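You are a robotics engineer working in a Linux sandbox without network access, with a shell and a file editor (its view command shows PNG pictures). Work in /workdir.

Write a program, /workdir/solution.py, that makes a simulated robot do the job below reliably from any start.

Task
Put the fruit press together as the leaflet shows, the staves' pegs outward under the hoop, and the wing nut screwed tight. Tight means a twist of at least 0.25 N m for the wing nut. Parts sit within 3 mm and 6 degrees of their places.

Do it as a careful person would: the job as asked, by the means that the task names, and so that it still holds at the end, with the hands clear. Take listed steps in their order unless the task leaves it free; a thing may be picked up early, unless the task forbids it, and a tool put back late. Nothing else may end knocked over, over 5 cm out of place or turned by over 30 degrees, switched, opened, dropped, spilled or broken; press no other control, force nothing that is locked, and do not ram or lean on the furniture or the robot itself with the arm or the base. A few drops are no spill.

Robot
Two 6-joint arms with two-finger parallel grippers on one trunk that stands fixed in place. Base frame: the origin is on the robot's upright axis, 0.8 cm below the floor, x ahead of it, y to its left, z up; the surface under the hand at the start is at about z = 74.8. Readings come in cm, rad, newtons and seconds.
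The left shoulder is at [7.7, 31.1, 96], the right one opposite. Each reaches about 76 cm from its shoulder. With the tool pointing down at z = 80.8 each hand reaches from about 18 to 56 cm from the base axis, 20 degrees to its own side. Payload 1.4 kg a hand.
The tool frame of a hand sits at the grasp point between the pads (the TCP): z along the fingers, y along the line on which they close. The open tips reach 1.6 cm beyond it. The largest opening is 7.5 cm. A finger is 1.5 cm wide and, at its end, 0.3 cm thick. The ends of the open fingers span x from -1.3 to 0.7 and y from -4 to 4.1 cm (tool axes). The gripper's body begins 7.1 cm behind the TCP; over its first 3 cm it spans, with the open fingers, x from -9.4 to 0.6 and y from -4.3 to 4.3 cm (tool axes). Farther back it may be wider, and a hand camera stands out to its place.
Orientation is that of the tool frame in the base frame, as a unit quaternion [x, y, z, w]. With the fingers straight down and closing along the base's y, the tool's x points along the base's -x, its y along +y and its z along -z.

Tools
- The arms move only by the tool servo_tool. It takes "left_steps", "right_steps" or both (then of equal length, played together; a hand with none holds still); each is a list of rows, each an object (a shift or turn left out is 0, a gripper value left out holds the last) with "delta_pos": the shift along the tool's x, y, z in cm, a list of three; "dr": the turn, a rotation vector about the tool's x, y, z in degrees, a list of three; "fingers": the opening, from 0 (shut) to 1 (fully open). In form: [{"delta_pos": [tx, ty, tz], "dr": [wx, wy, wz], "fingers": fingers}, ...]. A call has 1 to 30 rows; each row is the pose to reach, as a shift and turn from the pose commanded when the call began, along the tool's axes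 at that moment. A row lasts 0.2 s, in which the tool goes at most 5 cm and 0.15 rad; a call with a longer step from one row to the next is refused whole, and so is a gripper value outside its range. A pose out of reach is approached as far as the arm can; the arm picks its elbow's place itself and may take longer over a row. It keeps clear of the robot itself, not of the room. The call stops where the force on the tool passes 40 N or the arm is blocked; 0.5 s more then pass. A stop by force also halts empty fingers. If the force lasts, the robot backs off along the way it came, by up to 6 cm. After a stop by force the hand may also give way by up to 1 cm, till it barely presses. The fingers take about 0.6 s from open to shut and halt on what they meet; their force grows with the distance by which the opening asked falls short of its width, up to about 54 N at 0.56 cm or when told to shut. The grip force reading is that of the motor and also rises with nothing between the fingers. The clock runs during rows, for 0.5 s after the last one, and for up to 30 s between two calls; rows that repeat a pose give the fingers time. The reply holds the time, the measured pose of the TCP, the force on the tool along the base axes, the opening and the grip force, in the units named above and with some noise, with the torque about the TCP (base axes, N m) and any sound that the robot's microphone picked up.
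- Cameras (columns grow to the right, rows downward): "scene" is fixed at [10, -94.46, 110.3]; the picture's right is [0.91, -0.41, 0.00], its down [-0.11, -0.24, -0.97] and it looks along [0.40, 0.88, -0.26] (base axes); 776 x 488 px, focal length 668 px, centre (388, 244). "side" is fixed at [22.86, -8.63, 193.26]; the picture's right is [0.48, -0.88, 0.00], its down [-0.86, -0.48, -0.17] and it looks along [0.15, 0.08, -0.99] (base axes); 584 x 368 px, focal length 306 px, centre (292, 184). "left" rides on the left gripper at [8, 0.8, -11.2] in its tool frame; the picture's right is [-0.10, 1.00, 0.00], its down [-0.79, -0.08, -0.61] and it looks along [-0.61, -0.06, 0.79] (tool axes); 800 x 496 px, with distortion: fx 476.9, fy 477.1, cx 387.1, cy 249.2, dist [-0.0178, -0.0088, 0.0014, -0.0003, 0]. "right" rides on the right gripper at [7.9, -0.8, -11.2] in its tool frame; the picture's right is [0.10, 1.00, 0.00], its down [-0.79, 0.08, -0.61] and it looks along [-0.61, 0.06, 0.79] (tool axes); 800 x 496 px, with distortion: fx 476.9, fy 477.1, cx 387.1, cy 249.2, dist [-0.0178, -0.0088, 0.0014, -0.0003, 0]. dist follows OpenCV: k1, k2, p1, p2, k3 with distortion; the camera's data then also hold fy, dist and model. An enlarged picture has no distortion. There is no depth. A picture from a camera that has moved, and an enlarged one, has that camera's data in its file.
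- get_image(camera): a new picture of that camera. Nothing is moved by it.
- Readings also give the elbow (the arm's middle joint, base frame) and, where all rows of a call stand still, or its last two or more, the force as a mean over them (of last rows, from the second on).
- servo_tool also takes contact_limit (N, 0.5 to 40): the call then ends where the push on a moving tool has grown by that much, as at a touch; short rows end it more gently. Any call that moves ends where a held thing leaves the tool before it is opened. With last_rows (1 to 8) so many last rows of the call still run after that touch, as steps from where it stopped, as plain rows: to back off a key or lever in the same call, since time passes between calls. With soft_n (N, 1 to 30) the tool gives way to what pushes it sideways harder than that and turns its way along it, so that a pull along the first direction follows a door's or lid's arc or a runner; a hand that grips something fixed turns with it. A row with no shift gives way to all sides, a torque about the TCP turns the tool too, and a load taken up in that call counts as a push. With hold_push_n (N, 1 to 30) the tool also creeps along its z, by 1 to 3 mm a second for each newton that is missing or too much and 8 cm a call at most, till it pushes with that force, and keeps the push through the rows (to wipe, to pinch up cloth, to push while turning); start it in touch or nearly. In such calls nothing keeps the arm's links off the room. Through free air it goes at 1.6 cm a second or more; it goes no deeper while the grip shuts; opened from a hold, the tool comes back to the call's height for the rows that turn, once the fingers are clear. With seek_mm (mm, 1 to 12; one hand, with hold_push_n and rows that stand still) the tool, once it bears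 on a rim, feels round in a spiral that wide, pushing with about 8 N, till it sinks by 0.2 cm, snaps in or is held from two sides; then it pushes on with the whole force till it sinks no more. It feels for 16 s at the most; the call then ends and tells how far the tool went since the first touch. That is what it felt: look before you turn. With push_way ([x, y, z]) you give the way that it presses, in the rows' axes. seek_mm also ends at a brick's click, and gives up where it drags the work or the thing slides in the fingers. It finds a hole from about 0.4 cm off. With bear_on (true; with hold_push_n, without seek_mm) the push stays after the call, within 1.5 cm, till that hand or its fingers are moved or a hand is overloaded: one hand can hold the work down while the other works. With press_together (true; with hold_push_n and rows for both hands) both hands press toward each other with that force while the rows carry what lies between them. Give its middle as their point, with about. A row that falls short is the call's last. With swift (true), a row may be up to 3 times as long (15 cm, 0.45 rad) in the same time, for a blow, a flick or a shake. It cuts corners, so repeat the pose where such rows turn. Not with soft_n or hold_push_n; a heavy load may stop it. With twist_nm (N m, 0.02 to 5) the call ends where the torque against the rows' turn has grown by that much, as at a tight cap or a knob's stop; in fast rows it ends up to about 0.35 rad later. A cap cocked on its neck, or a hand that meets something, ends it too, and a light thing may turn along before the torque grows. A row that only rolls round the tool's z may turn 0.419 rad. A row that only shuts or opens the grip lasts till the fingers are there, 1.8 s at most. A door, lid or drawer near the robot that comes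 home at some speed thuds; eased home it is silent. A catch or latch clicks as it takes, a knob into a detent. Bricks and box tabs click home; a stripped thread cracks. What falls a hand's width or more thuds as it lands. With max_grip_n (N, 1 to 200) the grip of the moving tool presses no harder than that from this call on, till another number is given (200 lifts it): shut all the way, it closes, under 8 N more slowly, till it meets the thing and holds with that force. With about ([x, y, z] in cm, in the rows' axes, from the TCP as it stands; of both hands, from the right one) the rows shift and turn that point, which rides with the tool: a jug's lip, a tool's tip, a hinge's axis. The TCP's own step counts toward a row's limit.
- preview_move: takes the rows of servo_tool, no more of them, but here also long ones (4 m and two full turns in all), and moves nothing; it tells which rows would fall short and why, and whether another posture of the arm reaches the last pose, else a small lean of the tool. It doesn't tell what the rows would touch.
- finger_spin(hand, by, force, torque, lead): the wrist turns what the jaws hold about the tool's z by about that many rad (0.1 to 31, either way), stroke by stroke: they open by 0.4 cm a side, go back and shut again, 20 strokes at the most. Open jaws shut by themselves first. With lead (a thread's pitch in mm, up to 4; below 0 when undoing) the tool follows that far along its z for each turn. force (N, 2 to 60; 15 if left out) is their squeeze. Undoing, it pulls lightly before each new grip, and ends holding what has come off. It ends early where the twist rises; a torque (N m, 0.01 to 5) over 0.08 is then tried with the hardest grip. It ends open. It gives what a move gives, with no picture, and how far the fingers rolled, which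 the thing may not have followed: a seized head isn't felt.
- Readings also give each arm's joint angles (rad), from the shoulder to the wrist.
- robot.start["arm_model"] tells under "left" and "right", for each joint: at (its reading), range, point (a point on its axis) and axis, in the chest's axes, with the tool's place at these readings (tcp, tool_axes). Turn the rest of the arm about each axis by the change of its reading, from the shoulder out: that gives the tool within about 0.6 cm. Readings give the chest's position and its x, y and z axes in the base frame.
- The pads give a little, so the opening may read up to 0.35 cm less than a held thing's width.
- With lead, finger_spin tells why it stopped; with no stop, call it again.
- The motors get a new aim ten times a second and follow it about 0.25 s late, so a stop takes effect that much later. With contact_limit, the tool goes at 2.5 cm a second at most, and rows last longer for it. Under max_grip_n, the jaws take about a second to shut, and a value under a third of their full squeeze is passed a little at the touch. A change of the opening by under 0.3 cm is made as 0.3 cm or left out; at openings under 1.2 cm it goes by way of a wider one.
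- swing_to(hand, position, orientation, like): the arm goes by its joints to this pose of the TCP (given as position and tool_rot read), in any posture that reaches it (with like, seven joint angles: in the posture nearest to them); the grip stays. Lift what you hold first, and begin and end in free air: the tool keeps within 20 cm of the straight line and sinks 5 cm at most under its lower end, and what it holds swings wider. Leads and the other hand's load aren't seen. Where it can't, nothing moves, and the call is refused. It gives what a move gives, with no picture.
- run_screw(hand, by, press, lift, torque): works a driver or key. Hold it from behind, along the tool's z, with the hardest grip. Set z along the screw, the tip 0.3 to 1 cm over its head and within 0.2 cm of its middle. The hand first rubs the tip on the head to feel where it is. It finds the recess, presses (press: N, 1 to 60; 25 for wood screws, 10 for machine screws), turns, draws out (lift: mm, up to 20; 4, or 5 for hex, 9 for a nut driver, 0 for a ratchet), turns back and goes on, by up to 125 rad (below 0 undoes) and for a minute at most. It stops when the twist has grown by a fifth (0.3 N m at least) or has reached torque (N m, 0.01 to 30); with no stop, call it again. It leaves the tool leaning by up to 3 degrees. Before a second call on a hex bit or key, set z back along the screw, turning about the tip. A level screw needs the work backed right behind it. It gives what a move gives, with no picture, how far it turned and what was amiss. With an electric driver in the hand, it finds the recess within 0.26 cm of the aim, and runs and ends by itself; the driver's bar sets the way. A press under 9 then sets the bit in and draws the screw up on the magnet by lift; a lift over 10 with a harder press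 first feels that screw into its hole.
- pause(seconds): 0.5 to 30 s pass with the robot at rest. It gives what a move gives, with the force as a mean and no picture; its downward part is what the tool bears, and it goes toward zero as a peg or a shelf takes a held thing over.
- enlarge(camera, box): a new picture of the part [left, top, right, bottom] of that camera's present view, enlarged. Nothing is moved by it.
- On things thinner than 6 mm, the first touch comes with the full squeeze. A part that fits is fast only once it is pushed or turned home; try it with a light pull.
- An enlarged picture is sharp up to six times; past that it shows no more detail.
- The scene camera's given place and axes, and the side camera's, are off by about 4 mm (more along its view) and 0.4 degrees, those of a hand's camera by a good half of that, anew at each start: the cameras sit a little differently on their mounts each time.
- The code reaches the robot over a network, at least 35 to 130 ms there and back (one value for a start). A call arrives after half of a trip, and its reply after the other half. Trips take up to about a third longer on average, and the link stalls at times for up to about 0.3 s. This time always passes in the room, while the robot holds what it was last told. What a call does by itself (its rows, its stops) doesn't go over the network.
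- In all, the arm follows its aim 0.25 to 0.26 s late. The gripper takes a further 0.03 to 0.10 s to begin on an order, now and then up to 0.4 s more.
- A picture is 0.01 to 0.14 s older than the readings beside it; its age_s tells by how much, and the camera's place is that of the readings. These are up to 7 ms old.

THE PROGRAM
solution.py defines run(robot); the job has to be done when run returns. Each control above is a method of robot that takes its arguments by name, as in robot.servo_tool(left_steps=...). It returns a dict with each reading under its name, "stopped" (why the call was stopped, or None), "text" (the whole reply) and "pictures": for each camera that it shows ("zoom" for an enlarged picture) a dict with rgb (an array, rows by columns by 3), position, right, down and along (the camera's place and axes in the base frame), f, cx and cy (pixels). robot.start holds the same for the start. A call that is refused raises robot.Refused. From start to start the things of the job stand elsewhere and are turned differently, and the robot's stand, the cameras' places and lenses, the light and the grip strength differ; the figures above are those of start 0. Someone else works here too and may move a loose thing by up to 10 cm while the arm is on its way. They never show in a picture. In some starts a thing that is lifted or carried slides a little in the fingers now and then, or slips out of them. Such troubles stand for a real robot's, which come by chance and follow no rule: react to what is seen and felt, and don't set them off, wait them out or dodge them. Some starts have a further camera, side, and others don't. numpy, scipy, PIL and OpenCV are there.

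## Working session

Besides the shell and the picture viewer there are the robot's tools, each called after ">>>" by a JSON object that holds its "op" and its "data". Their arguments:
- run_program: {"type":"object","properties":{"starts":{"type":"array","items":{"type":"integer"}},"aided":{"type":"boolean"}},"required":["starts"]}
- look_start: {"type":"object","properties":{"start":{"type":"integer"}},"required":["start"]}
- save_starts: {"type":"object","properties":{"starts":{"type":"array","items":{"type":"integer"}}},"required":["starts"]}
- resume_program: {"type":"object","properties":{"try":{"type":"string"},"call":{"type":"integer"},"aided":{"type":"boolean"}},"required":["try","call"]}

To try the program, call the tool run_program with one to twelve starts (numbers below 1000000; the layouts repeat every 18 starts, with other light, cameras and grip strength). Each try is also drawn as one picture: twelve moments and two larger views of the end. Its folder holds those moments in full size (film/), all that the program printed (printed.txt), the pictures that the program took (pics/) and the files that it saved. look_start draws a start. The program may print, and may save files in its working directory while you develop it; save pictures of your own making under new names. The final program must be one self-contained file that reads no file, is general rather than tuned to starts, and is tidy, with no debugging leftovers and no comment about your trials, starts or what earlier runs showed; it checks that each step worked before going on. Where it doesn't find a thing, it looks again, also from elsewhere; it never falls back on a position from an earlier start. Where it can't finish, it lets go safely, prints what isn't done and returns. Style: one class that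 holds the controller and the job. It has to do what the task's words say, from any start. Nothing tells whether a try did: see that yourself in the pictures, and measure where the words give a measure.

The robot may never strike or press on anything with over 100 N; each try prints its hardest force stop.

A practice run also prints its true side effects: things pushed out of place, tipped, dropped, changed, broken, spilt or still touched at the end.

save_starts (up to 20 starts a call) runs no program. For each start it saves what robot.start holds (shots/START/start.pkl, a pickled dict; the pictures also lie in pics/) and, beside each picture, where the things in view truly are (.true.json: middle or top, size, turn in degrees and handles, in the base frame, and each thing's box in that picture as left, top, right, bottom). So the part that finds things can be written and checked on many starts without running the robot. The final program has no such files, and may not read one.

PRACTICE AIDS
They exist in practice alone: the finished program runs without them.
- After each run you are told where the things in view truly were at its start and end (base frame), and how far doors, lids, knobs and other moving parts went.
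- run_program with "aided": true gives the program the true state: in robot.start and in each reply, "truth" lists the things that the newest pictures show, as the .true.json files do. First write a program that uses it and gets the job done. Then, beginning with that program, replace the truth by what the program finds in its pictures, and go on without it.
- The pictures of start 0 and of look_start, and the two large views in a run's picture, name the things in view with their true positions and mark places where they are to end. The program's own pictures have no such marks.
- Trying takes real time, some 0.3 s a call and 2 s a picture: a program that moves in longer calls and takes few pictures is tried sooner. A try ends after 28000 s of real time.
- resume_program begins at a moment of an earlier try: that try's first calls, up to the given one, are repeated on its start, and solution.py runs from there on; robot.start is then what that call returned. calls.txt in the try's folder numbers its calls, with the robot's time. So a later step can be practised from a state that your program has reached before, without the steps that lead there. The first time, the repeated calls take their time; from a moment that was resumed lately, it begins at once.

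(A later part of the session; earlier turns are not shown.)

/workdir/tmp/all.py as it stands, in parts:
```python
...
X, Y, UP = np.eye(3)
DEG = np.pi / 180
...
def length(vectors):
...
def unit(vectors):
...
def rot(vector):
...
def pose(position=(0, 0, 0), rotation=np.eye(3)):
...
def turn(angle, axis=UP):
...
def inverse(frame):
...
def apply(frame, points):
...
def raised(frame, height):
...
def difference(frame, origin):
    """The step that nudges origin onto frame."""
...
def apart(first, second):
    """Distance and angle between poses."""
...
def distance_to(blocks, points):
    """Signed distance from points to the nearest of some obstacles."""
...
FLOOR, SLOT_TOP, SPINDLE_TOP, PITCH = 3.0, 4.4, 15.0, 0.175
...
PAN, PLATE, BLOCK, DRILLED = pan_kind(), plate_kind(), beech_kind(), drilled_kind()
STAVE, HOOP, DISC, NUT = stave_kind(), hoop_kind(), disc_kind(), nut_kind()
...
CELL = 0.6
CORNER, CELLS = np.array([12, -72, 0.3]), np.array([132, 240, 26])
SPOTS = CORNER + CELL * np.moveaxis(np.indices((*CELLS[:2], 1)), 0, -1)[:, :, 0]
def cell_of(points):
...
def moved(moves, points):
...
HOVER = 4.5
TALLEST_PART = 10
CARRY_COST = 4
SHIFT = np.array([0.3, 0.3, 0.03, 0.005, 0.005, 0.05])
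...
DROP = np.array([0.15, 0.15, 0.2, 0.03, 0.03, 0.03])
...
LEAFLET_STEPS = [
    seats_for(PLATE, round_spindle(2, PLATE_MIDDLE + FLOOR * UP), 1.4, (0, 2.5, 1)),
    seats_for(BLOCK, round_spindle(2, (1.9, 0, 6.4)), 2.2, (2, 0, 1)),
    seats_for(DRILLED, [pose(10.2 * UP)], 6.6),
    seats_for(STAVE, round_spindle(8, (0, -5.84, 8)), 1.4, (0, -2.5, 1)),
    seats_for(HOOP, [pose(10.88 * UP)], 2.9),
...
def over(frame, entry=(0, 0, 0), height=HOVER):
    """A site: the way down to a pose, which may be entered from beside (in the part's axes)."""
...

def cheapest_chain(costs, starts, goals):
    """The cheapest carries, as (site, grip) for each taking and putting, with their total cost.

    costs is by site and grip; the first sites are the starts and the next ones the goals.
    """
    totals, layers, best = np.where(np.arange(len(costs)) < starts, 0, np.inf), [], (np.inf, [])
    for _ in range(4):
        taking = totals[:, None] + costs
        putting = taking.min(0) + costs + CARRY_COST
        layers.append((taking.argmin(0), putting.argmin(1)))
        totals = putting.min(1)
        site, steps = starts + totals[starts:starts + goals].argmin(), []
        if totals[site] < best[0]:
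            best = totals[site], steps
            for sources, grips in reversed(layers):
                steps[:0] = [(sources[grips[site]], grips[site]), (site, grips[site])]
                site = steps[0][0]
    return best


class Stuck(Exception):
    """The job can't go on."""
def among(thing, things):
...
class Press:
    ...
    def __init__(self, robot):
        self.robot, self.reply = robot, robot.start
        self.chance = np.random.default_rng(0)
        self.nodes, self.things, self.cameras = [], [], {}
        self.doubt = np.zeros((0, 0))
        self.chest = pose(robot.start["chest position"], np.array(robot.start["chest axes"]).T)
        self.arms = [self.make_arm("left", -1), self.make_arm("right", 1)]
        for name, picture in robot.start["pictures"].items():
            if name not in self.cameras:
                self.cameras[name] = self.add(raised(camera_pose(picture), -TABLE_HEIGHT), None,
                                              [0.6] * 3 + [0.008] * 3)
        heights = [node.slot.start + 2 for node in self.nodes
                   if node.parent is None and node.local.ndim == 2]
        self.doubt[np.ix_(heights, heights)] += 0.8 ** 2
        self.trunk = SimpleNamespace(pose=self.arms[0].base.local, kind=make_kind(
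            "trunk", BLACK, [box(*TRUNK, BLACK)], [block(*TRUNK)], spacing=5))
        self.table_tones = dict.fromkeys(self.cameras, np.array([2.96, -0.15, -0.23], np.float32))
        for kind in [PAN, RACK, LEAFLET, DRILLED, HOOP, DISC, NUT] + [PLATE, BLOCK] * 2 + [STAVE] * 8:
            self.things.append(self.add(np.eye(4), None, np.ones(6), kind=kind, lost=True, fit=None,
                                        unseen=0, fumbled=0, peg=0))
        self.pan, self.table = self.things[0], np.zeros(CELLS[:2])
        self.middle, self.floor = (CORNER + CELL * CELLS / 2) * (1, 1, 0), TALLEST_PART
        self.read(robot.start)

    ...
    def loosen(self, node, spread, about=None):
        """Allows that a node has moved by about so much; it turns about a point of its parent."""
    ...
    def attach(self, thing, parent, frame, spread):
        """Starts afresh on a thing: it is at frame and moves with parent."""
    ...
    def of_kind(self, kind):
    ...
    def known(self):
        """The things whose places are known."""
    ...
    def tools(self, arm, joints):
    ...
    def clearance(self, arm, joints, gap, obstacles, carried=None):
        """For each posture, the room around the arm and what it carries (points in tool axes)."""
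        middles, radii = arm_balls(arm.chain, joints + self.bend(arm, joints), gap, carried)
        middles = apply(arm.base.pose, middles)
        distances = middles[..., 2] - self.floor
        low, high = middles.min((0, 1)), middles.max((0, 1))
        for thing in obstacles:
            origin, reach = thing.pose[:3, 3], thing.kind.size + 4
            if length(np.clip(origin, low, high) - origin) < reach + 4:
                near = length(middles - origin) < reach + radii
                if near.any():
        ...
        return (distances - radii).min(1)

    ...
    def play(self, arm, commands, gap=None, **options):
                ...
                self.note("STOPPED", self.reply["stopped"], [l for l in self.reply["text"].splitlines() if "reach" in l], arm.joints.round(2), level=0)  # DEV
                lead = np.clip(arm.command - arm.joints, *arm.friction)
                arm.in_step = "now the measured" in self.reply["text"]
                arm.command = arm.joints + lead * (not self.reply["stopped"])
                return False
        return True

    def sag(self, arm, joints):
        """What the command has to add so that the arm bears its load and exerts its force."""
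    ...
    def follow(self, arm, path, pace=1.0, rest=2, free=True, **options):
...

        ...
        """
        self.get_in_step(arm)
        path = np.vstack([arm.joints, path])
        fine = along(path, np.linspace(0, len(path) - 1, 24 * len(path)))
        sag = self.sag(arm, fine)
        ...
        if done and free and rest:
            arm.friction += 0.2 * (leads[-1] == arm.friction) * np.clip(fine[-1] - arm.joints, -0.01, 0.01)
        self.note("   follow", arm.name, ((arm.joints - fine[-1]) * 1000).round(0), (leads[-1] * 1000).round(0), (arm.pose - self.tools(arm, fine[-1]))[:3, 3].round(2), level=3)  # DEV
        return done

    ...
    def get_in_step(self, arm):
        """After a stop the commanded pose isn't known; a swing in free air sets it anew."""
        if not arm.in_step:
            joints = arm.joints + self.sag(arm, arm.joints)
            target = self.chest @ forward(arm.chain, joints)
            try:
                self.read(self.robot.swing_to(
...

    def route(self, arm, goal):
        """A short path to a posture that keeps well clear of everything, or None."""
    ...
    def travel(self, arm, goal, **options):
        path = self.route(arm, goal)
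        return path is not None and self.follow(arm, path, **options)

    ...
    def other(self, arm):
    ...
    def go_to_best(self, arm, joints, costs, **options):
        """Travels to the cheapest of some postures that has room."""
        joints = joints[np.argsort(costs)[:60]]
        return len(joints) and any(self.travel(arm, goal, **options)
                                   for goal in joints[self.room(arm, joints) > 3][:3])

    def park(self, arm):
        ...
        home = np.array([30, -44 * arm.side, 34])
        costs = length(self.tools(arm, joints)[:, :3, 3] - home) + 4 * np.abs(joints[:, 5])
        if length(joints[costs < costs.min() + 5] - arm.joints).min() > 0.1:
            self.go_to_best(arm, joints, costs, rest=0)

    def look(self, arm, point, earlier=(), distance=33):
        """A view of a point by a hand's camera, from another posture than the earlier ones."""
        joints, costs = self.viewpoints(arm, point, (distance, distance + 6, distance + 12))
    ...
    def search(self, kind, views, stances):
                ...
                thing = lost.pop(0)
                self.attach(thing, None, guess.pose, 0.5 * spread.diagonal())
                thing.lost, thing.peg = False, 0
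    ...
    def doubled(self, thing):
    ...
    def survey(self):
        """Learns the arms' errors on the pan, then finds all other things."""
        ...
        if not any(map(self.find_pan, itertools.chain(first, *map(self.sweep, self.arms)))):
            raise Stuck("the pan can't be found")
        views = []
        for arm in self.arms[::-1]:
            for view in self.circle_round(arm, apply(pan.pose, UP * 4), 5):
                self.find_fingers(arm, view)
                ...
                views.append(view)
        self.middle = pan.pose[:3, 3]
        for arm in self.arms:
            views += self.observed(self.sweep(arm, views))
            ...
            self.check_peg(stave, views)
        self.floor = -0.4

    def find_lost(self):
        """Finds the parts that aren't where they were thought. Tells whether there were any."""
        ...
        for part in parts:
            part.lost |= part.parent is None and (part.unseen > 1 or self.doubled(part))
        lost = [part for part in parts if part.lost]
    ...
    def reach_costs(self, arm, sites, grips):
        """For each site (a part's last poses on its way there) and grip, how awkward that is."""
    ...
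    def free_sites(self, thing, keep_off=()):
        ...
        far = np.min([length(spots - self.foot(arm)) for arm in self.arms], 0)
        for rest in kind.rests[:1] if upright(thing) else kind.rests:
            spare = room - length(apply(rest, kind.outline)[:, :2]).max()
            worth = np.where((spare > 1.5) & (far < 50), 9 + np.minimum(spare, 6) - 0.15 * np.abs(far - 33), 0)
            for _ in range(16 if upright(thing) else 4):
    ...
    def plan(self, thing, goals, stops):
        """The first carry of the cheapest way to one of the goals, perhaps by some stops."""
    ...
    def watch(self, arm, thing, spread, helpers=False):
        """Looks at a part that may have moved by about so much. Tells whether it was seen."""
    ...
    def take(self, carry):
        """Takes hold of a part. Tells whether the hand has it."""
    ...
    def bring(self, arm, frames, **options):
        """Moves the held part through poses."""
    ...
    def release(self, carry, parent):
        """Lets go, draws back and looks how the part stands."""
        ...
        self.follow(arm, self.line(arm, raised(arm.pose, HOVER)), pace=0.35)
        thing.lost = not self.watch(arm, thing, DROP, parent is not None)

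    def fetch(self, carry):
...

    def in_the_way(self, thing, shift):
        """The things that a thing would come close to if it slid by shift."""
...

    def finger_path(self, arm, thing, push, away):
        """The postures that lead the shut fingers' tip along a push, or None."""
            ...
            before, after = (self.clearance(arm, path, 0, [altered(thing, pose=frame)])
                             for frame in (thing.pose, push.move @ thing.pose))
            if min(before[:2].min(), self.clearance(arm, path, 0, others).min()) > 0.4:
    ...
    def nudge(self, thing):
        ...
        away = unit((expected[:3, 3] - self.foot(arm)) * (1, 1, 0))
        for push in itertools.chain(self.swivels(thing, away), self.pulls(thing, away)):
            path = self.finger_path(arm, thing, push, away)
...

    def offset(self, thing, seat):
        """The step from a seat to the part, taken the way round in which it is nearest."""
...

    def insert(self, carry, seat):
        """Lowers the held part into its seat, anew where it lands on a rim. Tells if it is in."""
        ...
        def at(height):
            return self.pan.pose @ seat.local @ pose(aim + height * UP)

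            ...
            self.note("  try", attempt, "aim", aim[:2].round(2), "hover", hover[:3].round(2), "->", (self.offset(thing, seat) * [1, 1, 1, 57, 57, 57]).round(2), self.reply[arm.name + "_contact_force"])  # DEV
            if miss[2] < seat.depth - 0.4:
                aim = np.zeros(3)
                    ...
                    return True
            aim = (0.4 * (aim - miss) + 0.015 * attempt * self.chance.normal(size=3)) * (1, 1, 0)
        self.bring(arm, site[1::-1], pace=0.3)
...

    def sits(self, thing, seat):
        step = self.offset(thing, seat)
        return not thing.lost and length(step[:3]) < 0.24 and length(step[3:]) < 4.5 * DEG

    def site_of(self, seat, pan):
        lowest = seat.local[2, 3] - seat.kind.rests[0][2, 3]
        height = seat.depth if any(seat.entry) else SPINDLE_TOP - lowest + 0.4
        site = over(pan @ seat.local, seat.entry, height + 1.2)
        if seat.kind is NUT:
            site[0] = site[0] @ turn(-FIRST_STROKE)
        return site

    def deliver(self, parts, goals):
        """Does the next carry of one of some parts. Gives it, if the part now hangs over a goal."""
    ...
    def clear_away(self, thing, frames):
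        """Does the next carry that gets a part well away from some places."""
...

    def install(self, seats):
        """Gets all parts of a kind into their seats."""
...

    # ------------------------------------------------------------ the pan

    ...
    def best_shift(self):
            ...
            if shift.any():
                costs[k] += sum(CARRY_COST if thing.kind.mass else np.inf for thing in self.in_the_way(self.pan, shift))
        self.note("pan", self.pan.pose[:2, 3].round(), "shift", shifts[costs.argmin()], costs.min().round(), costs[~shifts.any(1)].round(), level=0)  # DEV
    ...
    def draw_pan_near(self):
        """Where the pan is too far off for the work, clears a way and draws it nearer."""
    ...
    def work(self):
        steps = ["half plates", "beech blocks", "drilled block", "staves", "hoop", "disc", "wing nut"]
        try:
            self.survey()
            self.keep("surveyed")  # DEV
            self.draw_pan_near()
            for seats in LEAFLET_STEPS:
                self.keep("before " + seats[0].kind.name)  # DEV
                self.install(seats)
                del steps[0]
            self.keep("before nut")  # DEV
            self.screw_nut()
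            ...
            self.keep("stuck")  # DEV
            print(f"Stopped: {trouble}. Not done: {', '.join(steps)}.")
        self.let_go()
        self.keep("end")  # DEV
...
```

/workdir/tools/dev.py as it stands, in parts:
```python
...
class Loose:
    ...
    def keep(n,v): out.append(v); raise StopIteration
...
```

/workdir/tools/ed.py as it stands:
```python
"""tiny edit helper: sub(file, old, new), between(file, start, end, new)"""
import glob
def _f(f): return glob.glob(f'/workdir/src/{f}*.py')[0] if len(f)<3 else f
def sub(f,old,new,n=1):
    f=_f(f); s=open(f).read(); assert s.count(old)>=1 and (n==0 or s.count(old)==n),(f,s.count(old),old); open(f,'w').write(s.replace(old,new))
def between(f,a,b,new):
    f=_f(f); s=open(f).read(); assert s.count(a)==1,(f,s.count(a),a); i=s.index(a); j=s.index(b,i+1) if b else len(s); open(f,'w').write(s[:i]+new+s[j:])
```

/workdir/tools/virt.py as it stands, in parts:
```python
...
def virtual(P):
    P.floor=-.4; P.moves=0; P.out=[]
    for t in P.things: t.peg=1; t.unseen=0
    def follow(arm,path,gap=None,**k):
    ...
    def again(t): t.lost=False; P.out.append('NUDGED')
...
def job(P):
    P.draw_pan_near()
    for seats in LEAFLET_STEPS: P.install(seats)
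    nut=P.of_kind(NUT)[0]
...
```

View /workdir/tmp/a.jpg

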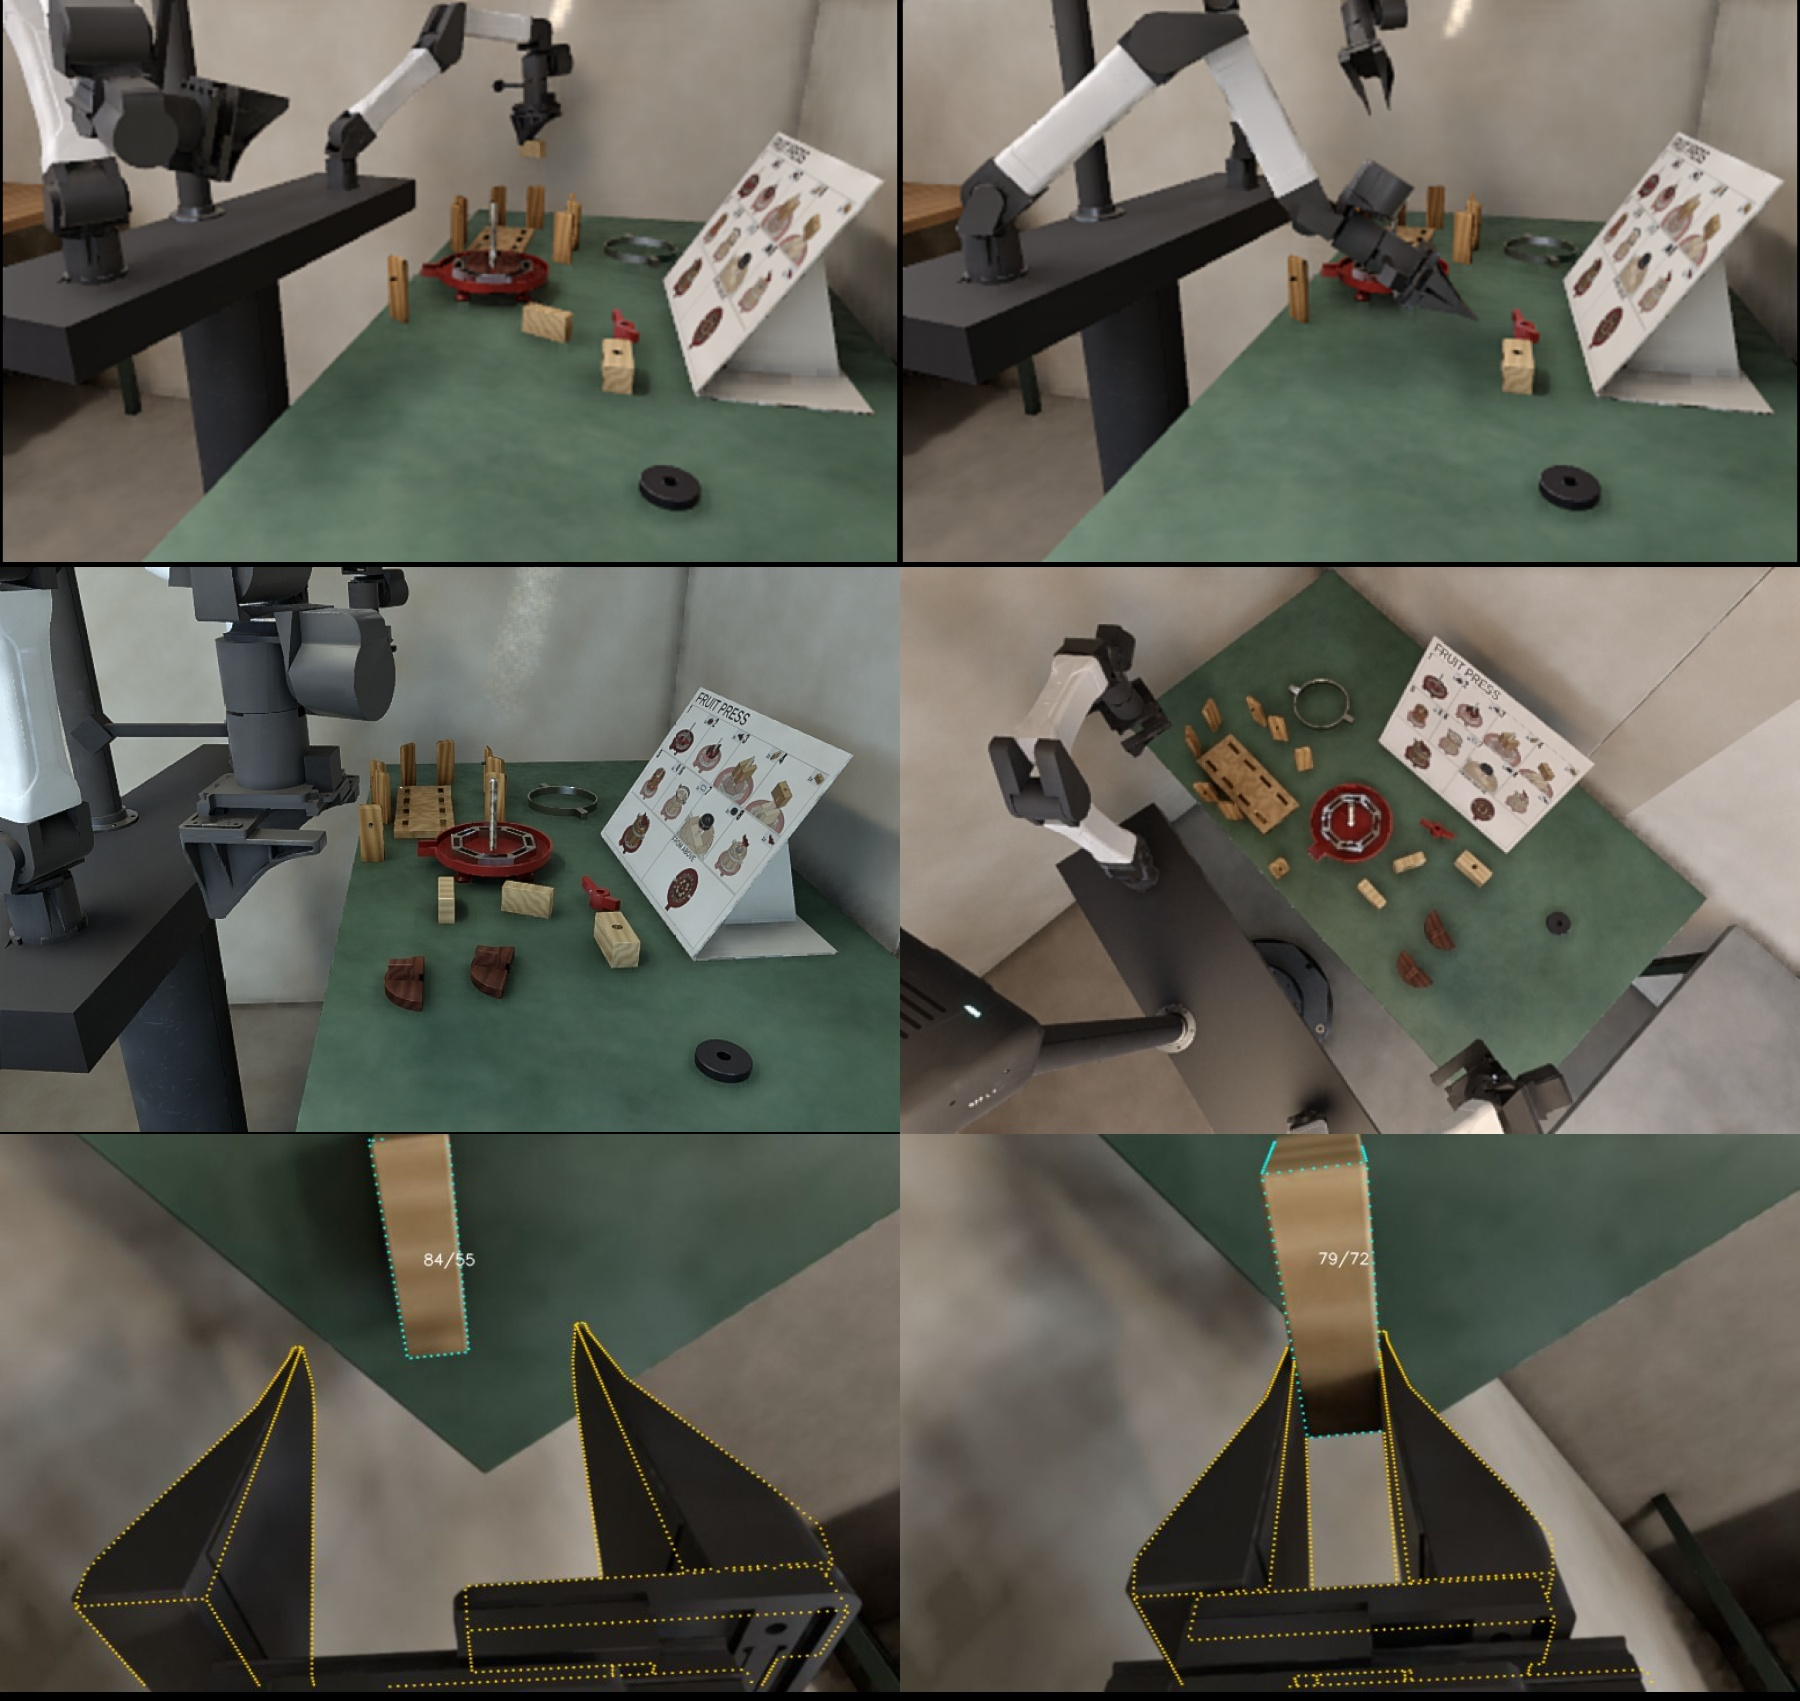

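```bash
cd /workdir && cat > tmp/e.py <<'E'
from ed import *
# bounds
sub('g',"distances = middles[..., 2] - self.floor","distances = np.minimum(middles - self.space[0], self.space[1] - middles).min(-1)")
sub('f',"        self.middle, self.floor = (CORNER + CELL * CELLS / 2) * (1, 1, 0), TALLEST_PART\n",
"        self.middle = (CORNER + CELL * CELLS / 2) * (1, 1, 0)\n        self.space = self.middle + FIRST_SPACE\n")
sub('e',"TALLEST_PART = 10\n","FIRST_SPACE = np.array([(-99, -60, 10), (45, 60, 199)])\n")
sub('h',"        self.floor = -0.4\n","""        edges = SPOTS[0, self.table[cell_of(self.middle)[0]] > -1, 1]
        self.space[0, 1:] = min(self.space[0, 1], *edges), -0.4
        self.space[1, 1] = max(self.space[1, 1], *edges)
""")
sub('h','''            raise Stuck("the pan can't be found")
        views = []
''','''            raise Stuck("the pan can't be found")
        self.middle, views = pan.pose[:3, 3], []
        self.space = self.middle + FIRST_SPACE
''')
sub('h',"        self.middle = pan.pose[:3, 3]\n        for arm","        for arm")
sub('i',"worth = np.where((spare > 1.5) & (far < 50), 9 + np.minimum(spare, 6) - 0.15 * np.abs(far - 33), 0)",
"worth = np.where((spare > 1.5) & (far < 50), np.minimum(spare, 6) + handy, 0)")
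sub('i',"        for rest in kind.rests[:1] if","        handy = 20 - 0.15 * np.abs(far - 33) - 0.3 * np.maximum(np.abs(spots[:, 1] - self.middle[1]) - 38, 0)\n        for rest in kind.rests[:1] if")
sub('g','''        joints = joints[np.argsort(costs)[:60]]
''','''        joints = joints[np.argsort(costs)[:120]]
''')
between('g','        costs = length(self.tools(arm, joints)[:, :3, 3] - home)','    def look','''        costs = length(self.tools(arm, joints)[:, :3, 3] - home) + 4 * np.abs(joints[:, 5])
        costs += 50 * (self.clearance(arm, joints, arm.gap, []) < 3)
        if length(joints[costs < costs.min() + 5] - arm.joints).min() > 0.1:
            self.go_to_best(arm, joints, costs, rest=0)

''')
# stops
between('g','                lead = np.clip(arm.command - arm.joints, *arm.friction)','                return False','''                for each in self.arms:
                    each.command, each.in_step = each.joints, False
''')
sub('g','''        self.get_in_step(arm)
        path = np.vstack''','''        path = np.vstack''')
sub('g','''        path = self.route(arm, goal)
''','''        self.get_in_step(arm)
        path = self.route(arm, goal)
''')
sub('g','''-0.01, 0.01)
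''','''-0.01, 0.01)
            arm.in_step &= np.abs(fine[-1] - arm.joints).max() < 0.04
''')
sub('g',"            joints = arm.joints + self.sag(arm, arm.joints)\n","            joints = arm.joints + self.sag(arm, arm.joints)\n            self.note('swing', arm.name)  # DEV\n")
# nudges
between('j','    def in_the_way','    def finger_path','''    def in_the_way(self, thing, moves):
        """The things that a thing would come close to if it slid through these moves."""
        frames = inverse(moves @ thing.pose)[:, None]
        return [other for other in self.known() if other is not thing and other.parent is None
                and distance_to(thing.kind.blocks, moved(frames @ other.pose, other.kind.outline)).min()
                < (1.5 if other.kind.mass else 0.5)]

''')
sub('e','''def cheapest_chain''','''def sliding(shift):
    return np.array([pose(part * shift) for part in np.linspace(0, 1, 7)[1:]])


def swivels(thing):
    """Pushes of a fingertip that turn a long part by one of its ends."""
    middle = thing.pose[:3, 3] * (1, 1, 0)
    outline = apply(thing.pose, thing.kind.outline) - middle
    main = np.linalg.svd(outline * (1, 1, 0))[2][0]
    for axis, angle in itertools.product((main, -main), (0.7, -0.7, 1, -1, 1.3, -1.3)):
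        half, way = (outline @ axis).max(), np.cross(UP, axis) * np.sign(angle)
        end, pivot = outline[outline @ axis > half - 1.6], pose(middle - 0.5 * half * axis)
        touch = middle + (half - 0.9) * axis + ((end @ way).min() - 0.2) * way + 0.8 * end[:, 2].mean() * UP
        moves = np.array([pivot @ turn(part) @ inverse(pivot) for part in np.linspace(0, angle, 7)[1:]])
        tips = [touch - 1.8 * way, touch, *moved(moves, touch)]
        yield SimpleNamespace(tips=tips + [tips[-1] - 1.5 * unit(tips[-1] - tips[-2])],
                              moves=moves, force=np.zeros(3))


def pulls(thing, toward):
    """Pushes of a fingertip that draw a part along: on its top, or inside the hoop."""
    for distance, swerve in itertools.product((9, 6, 3), (0, 0.4, -0.4, 0.8, -0.8)):
        way, touch, press = rot(swerve * UP) @ toward, thing.pose[:3, 3].copy(), 6
        touch[2] = apply(thing.pose, thing.kind.outline)[:, 2].max()
        if thing.kind is HOOP:
            touch, press = touch + 5.2 * way - UP, 0
        tips = [touch + 1.5 * UP, touch, *moved(sliding(distance * way), touch)]
        yield SimpleNamespace(tips=tips + [tips[-1] + 1.5 * UP], moves=sliding(distance * way),
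                              force=0.4 * press * way - press * UP)


def cheapest_chain''')
sub('j',"push.move @","push.moves[-1] @",0)
between('j','        for push in itertools.chain(self.swivels','        else:','''        pushes = [*pulls(thing, -away)] + [*swivels(thing)] * among(thing.kind, (BLOCK, DRILLED, HOOP, NUT))

        def awkwardness(push):
            frame = pose(2 * away) @ push.moves[-1] @ expected
            sites = np.array([over(frame @ twin) for twin in thing.kind.twins])
            return min(self.reach_costs(arm, sites, thing.kind.grips).min(), 9) + 0.15 * frame[:3, 3] @ away

        for push in sorted(pushes, key=awkwardness):
            path = None if self.in_the_way(thing, push.moves) else self.finger_path(arm, thing, push, away)
            if path is not None:
                break
''')
sub('k',"self.in_the_way(self.pan, shift)","self.in_the_way(self.pan, sliding(shift))",0)
# seating
between('j','    def offset(','    def insert(','''    def nearest(self, thing, seat):
        """The pose of a part in a seat, the way round in which it now is."""
        frames = self.pan.pose @ seat.local @ thing.kind.twins
        return frames[apart(frames, thing.pose)[1].argmin()]

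    def offset(self, thing, seat):
        """The step from a seat to a part, in the pan's axes."""
        return difference(*(inverse(self.pan.pose) @ [thing.pose, self.nearest(thing, seat)]))

    def press_home(self, arm, seat):
        """Pushes the held part down from the mouth of its seat. Tells how far it is short."""
        for push in (0, 3, 6):
            arm.force = -push * UP
            self.bring(arm, raised(self.nearest(arm.load, seat), -0.35)[None], pace=0.2, free=False)
            self.note("  down", push, (self.offset(arm.load, seat) * [1, 1, 1, 57, 57, 57]).round(2), self.reply[arm.name + "_contact_force"])  # DEV
            short = self.offset(arm.load, seat)[2]
            if short < 0.2:
                break
        arm.force = np.zeros(3)
        return short

''')
sub('j',"return self.pan.pose @ seat.local @ pose(aim + height * UP)","return self.pan.pose @ pose(aim + height * UP) @ seat.local")
between('j','            if miss[2] < seat.depth - 0.4:','            aim = (0.4','''            if miss[2] < seat.depth - 0.4 and self.press_home(arm, seat) < (1.9 if seat.kind is HOOP else 0.3):
                return True
''')
sub('j','''        thing.lost = not self.watch(arm, thing, DROP, parent is not None)
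''','''        for part in self.things:
            if part.parent is parent is self.pan:
                self.loosen(part, DROP / 5)
                part.leeway = min(part.leeway + 0.07, 1.05)
        thing.lost = not self.watch(arm, thing, DROP, parent is not None)
''')
sub('f',"fumbled=0, peg=0))","fumbled=0, peg=0, leeway=0.72))")
between('k','    def sits','    def site_of','''    def sits(self, thing, seat):
        """Tells whether a part is in a seat; one that has just been put there is judged strictly."""
        step = self.offset(thing, seat) / thing.leeway
        return not thing.lost and length(step[:3]) < 0.3 and length(step[3:]) < 6 * DEG

    def unseated(self, seats):
        return [part for part in self.of_kind(seats[0].kind)
                if not any(self.sits(part, seat) for seat in seats)]

    def in_pan(self, thing):
        return length((thing.pose - self.pan.pose)[:2, 3]) < 10 and thing.pose[2, 3] > FLOOR

''')
between('k','    def install','    # ------------------------------------------------------------ the pan','''    def reseat(self, part, seat):
        """Pushes a part home that is in its seat's mouth, without lifting it. Tells if it tried."""
        step = self.offset(part, seat)
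        if length(step[:2]) > 0.8 or step[2] > seat.depth - 0.8 or part.kind is not HOOP:
            return False
        carry = self.plan(part, [self.site_of(seat, self.pan.pose)], [])
        if np.isfinite(carry.cost) and self.take(carry):
            self.press_home(carry.arm, seat)
            self.release(carry, self.pan)
        return True

    def install(self, seats):
        """Does the next carry that gets the parts of a kind into their seats."""
        parts, loose = self.of_kind(seats[0].kind), self.unseated(seats)
        free = [seat for seat in seats if not any(self.sits(part, seat) for part in parts)]
        if not self.reseat(loose[0], free[0]):
            carry = self.deliver([*filter(self.in_pan, loose)] or loose,
                                 [self.site_of(seat, self.pan.pose) for seat in free])
            if carry and self.insert(carry, free[carry.goal]):
                self.release(carry, self.pan)
                self.note("  LEFT", carry.thing.kind.name, (self.offset(carry.thing, free[carry.goal]) * [1, 1, 1, 57, 57, 57]).round(2))  # DEV

    def build_up(self):
        """Does the leaflet's steps in their order. If one comes undone, the later parts go out again."""
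        tries = np.zeros(len(LEAFLET_STEPS))
        while True:
            self.find_lost()
            step = next((k for k, seats in enumerate(LEAFLET_STEPS) if self.unseated(seats)), None)
            if step is None:
                return
            kinds = [seats[0].kind for seats in LEAFLET_STEPS[step:]]
            if not tries[step]: self.keep("before " + kinds[0].name)  # DEV
            tries[step] += 1
            if tries[step] > 15 + 5 * len(self.of_kind(kinds[0])):
                raise Stuck(f"a {kinds[0].name} won't go into its place")
            later = [part for kind in kinds[1:] for part in self.of_kind(kind) if self.in_pan(part)]
            if later:
                self.note("UNDO", later[-1].kind.name, "for", kinds[0].name, level=0)  # DEV
                self.clear_away(later[-1], [self.pan.pose])
            else:
                self.install(LEAFLET_STEPS[step])

''')
between('k','        steps = ["half plates"','            self.keep("before nut")','''        try:
            self.survey()
            self.keep("surveyed")  # DEV
            self.draw_pan_near()
            self.build_up()
''')
sub('k','''            print(f"Stopped: {trouble}. Not done: {', '.join(steps)}.")
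''','''            undone = [seats[0].kind.name for seats in LEAFLET_STEPS if self.unseated(seats)]
            print(f"Stopped: {trouble}. Not done: {', '.join(undone + [NUT.name])}.")
''')
sub('h',"part.lost |= part.parent is None and (part.unseen > 1 or self.doubled(part))",
"steady = part.parent is None or part.parent is self.pan and not self.pan.unseen\n            part.lost |= steady and (part.unseen > 1 + bool(part.parent) or self.doubled(part))")
sub('h',"self.attach(thing, None, guess.pose, 0.5 * spread.diagonal())","self.attach(thing, self.pan if self.in_pan(guess) else None, guess.pose, spread.diagonal() / 2)")
sub('/workdir/tools/virt.py',"P.floor=-.4;","e=SPOTS[0,P.table[cell_of(P.middle)[0]]>-1,1]; P.space=P.middle+FIRST_SPACE; P.space[0,1:]=min(P.space[0,1],*e),-.4; P.space[1,1]=max(P.space[1,1],*e);")
sub('/workdir/tools/virt.py',"t.unseen=0","t.unseen=0; t.leeway=.72")
sub('/workdir/tools/virt.py',"for seats in LEAFLET_STEPS: P.install(seats)","P.build_up()")
E
./py tmp/e.py; ./virt_all; grep -h -B6 -A3 "SLIPPED" runs/0*/log.txt | grep -v "fits\|watch" | cut -c1-160
```

```text
L1 [54. -8.] 32s Rst4 Rpa4 pan@43,-12 Rha4 Rha13 Rha8 Rbe5 Rbe12 Rbe5 NUDGED Rdr6 Rst5 Rst6 Rst6 Lst10 Rst5 Lst10 Lst10 Rst5 Lst10 Rst6 Lst6 NUDGED Lho8 Rdi5 Rwi6 Rwi-2/2.5 Rwi-2/3.1 Rwi-2/3.1
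L6 [35.  0.] 27s Rpa4 pan@34,-4 Rha4 Rha14 Rha8 Rbe5 Rbe6 Rdr4 Lst7 Lst7 Lst7 Lst9 Rst9 Lst12 Rst5 Lst13 Rst5 Lst13 Lst6 Lho9 Rdi7 Rwi7 Rwi-3/3.1 Rwi-3/3.1 Rwi-3/3.1
L10 [34. -4.] 27s Rha5 Rha7 Rbe10 Rbe5 Rbe10 Rbe6 Rdr4 Lst7 Lst8 Lst8 Lst9 Lst10 Rst6 Lst11 Lst11 Rst6 Lst12 Lst6 Lho9 Rdi5 Rwi4 Rwi-1/1.8 Rwi-2/3.1 Rwi-2/3.1
L4 [41. -5.] 36s Rst4 Lst4 NOROUTE(take) Rpa!FAIL Rpa4 pan@34,-5 Rha8 Rha12 Rha8 Rbe5 Rbe10 Rbe5 Rdr4 Rst5 Rst7 Lst7 Rst8 Lst12 Lst12 Rst8 Rst12 Lst12 Lst6 Lho8 Rdi5 Rwi4 Rwi-3/3.1 Rwi-3/3.1 Rwi-3/3.1
L0 [45. -1.] 42s Rha4 Rpa4 pan@40,-13 Rha9 Rha9 Rha5 Rbe6 NUDGED Rbe11 Rbe5 Rdr4 Rst7 Lst10 Rst6 Lst10 Rst5 Lst10 Rst6 Lst10 Rst5 Lst10 Rst5 Rst12 Lst14 Rst6 NUDGED Lho10 Rdi8 Rwi4 Rwi-1/2.1 Rwi-2/3.1 Rwi-2/3.1
L2 [ 45. -11.] 26s Rst4 Rpa4 pan@38,-8 Rha6 Rha9 Rbe9 Rbe5 Rbe10 Rbe5 Rdr4 Rst5 Rst6 Rst7 Rst7 Lst9 Lst11 Lst12 Lst14 Rst6 Lho9 Rdi5 Rwi5 Rwi-2/2.4 Rwi-2/3.1 Rwi-2/3.1
L3 [49.  5.] 20s Lst4 Lpa4 pan@38,11 Rha9 Rha10 Lha5 Rbe11 Lbe6 Rbe11 Lbe6 Rdr5 Lst4 Lst6 Lst6 Lst6 Lst6 Lst6 Lst7 Lst15 Lst5 Lho8 Rdi8 Rwi6 Lwi-2/3.1 Lwi-2/3.1 Lwi-2/3.1
L5 [49. -8.] 16s Rpa4 pan@42,-10 Rha9 Rha4 Rha11 Rha8 Rbe5 Rbe5 Rdr4 Rst5 Rst6 Rst6 Rst6 Rst9 Lst8 Lst6 Lst7 SLACK-0.03(release<_release) SLACK-0.03(travel<take) Lho9 Rdi7 Rwi7 Rwi-2/2.7 Rwi-2/3.1 Rwi-2/3.1
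L8 [47.  1.] 28s Rha4 Rpa4 pan@38,-3 Rha4 Rha8 Rbe6 Rbe17 Rdr4 Lst7 Rst7 Lst8 Lst8 Lst10 Lst10 Rst6 Lst8 Lst13 Lho9 Rdi6 Rwi4 Rwi-1/1.9 Rwi-2/3.1 Rwi-2/3.1
L9 [50. -8.] 32s Rbe4 Rpa4 pan@37,-7 Rha4 Rha12 Rha8 Rbe5 Rbe5 Rdr4 Rst5 Rst6 Lst9 Lst10 Lst11 Rst11 Lst13 Rst8 Lst14 Rst5 Lho9 Rdi6 Rwi4 Rwi-1/2.0 Rwi-2/3.1 Rwi-2/3.1
L11 [47. -7.] 27s Rpa4 pan@36,-4 Rha5 Rha11 Rha8 Rbe6 Rbe15 Rbe5 NUDGED Rdr8 Rst6 Lst7 Lst9 Lst9 Lst11 Lst13 Lst15 Rst9 Rst18 Rst5 Lho8 Rdi8 Rwi4 Rwi-1/2.1 Rwi-2/3.1 Rwi-2/3.1
L13 [48.  4.] 21s Rha4 Lst4 Lpa4 pan@35,3 Rha10 Rha19 Rha7 Rbe7 Lbe16 Lbe6 Rdr4 Lst5 Lst6 Lst6 Lst5 Lst5 Lst6 Lst7 Lst12 Lho8 Rdi6 Rwi6 Lwi-2/3.0 Lwi-3/3.1 Lwi-3/3.1
L14 [40.  5.] 17s Lpa4 pan@33,0 Rha5 Rha10 Rbe10 Rbe6 Rbe9 Rdr4 Lst5 Lst6 Lst5 Lst6 Lst5 Lst6 Lst6 Lst8 Lho8 Rdi7 Rwi4 Lwi-2/3.1 Lwi-2/3.1 Lwi-2/3.1
L15 [55. -2.] 28s Lst4 Rst4 Rpa4 pan@38,-3 Rha5 Rha8 Rbe6 Rbe8 Rdr5 Rst6 Rst7 Lst8 Rst8 Lst10 Lst11 Rst7 Lst10 Rst6 Lst8 Lho9 Rdi7 Rwi4 Rwi-1/2.1 Rwi-2/3.1 Rwi-2/3.1
L16 [51. -6.] 26s Rha5 Rbe4 Rpa4 pan@41,-14 Rha5 Rha9 Rbe5 Rbe16 Rdr4 Rst5 Rst6 Rst7 Rst10 Lst8 Lst10 Lst10 Rst5 Lst12 Rst5 NUDGED Lho8 Rdi6 Rwi6 Rwi-1/1.6 Rwi-2/3.1 Rwi-2/3.1
L17 [50. 16.] 24s Lst4 Lpa4 pan@39,15 Rha9 Lha5 Rha8 Lbe10 Lbe5 Lbe11 Lbe5 NUDGED Rdr7 Lst5 Lst5 Lst5 Lst6 Lst5 Lst5 Lst6 Lst7 NUDGED Lho8 NUDGED Rdi8 Lwi9 Lwi-3/3.1 Lwi-3/3.1 Lwi-3/3.1
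[309|191|107]    settle [-0.17  0.11 -0.08] 0.3
[310|192|107]    follow right [-3. -1. -1. -0. -2.  0.] [ -6. -28. -19.  -8. -16.   4.] [ 0.06 -0.08  0.04]
[310|192|107]    settle [ 0.05 -0.08  0.04] 0.2
[312|193|107]   gripped 2.11 2.2 57.0
[314|194|107] STOPPED stopped in row 5 (right hand): the held thing left the tool; the commanded pose is now the measured one [] [0.01 0.67 1.56 0.86 1.57 0.01]
[314|194|107]    follow right [ 2.  1. -0. -3.  2.  0.] [  3. -33. -19.  22. -15.  11.] [ 0.06  0.05 -0.04]
[314|194|107] SLIPPED beech block [ 41.  -29.8   6.6] t: 314.2
left_position: [26.76, 21.44, 98.75]
left_tool_rot: [-0.276, 0.793, -0.513, -0.177]
left_contact_force: [0.1, 0.1, -0.1]
```

```bash
cd /workdir && ls && wc -l src/* && cat res && cat build && ls runs | tail -8
```

```text
build
exp
lg
old
pics
py
res
runs
shots
solution.py
src
start0
tmp
tools
virt_all
   116 src/a_head.py
    95 src/b_mesh.py
   153 src/c_parts.py
   362 src/d_vision.py
   295 src/e_arm.py
   220 src/f_state.py
   183 src/g_motion.py
   227 src/h_find.py
   103 src/i_plan.py
   260 src/j_hands.py
   283 src/k_job.py
     3 src/z_run.py
  2300 total
#!/bin/bash
# res folder n [exp]  |  res  (normal)
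if [ -z "$1" ]; then : > /workdir/tmp/resume.txt; /workdir/build; else echo "RESUME $1 $2" > /workdir/tmp/resume.txt; /workdir/build ${3:-exp/r1.py}; fi
#!/usr/bin/env python3
"""build [final | exp/file.py]"""
import sys,glob
s=''.join(open(f).read() for f in sorted(glob.glob('/workdir/src/*.py')))
if sys.argv[1:]==['final']: s=''.join(l for l in s.splitlines(True) if not l.rstrip().endswith('# DEV'))
else: s+=open('/workdir/tools/devtail.py').read()+''.join(open(f).read() for f in sys.argv[1:])
compile(s,'solution.py','exec'); open('/workdir/solution.py','w').write(s); print(s.count('\n'),'lines')
022_start47
022_start49
022_start50
022_start51
022_start52
022_start53
023_start55
023_start71
```

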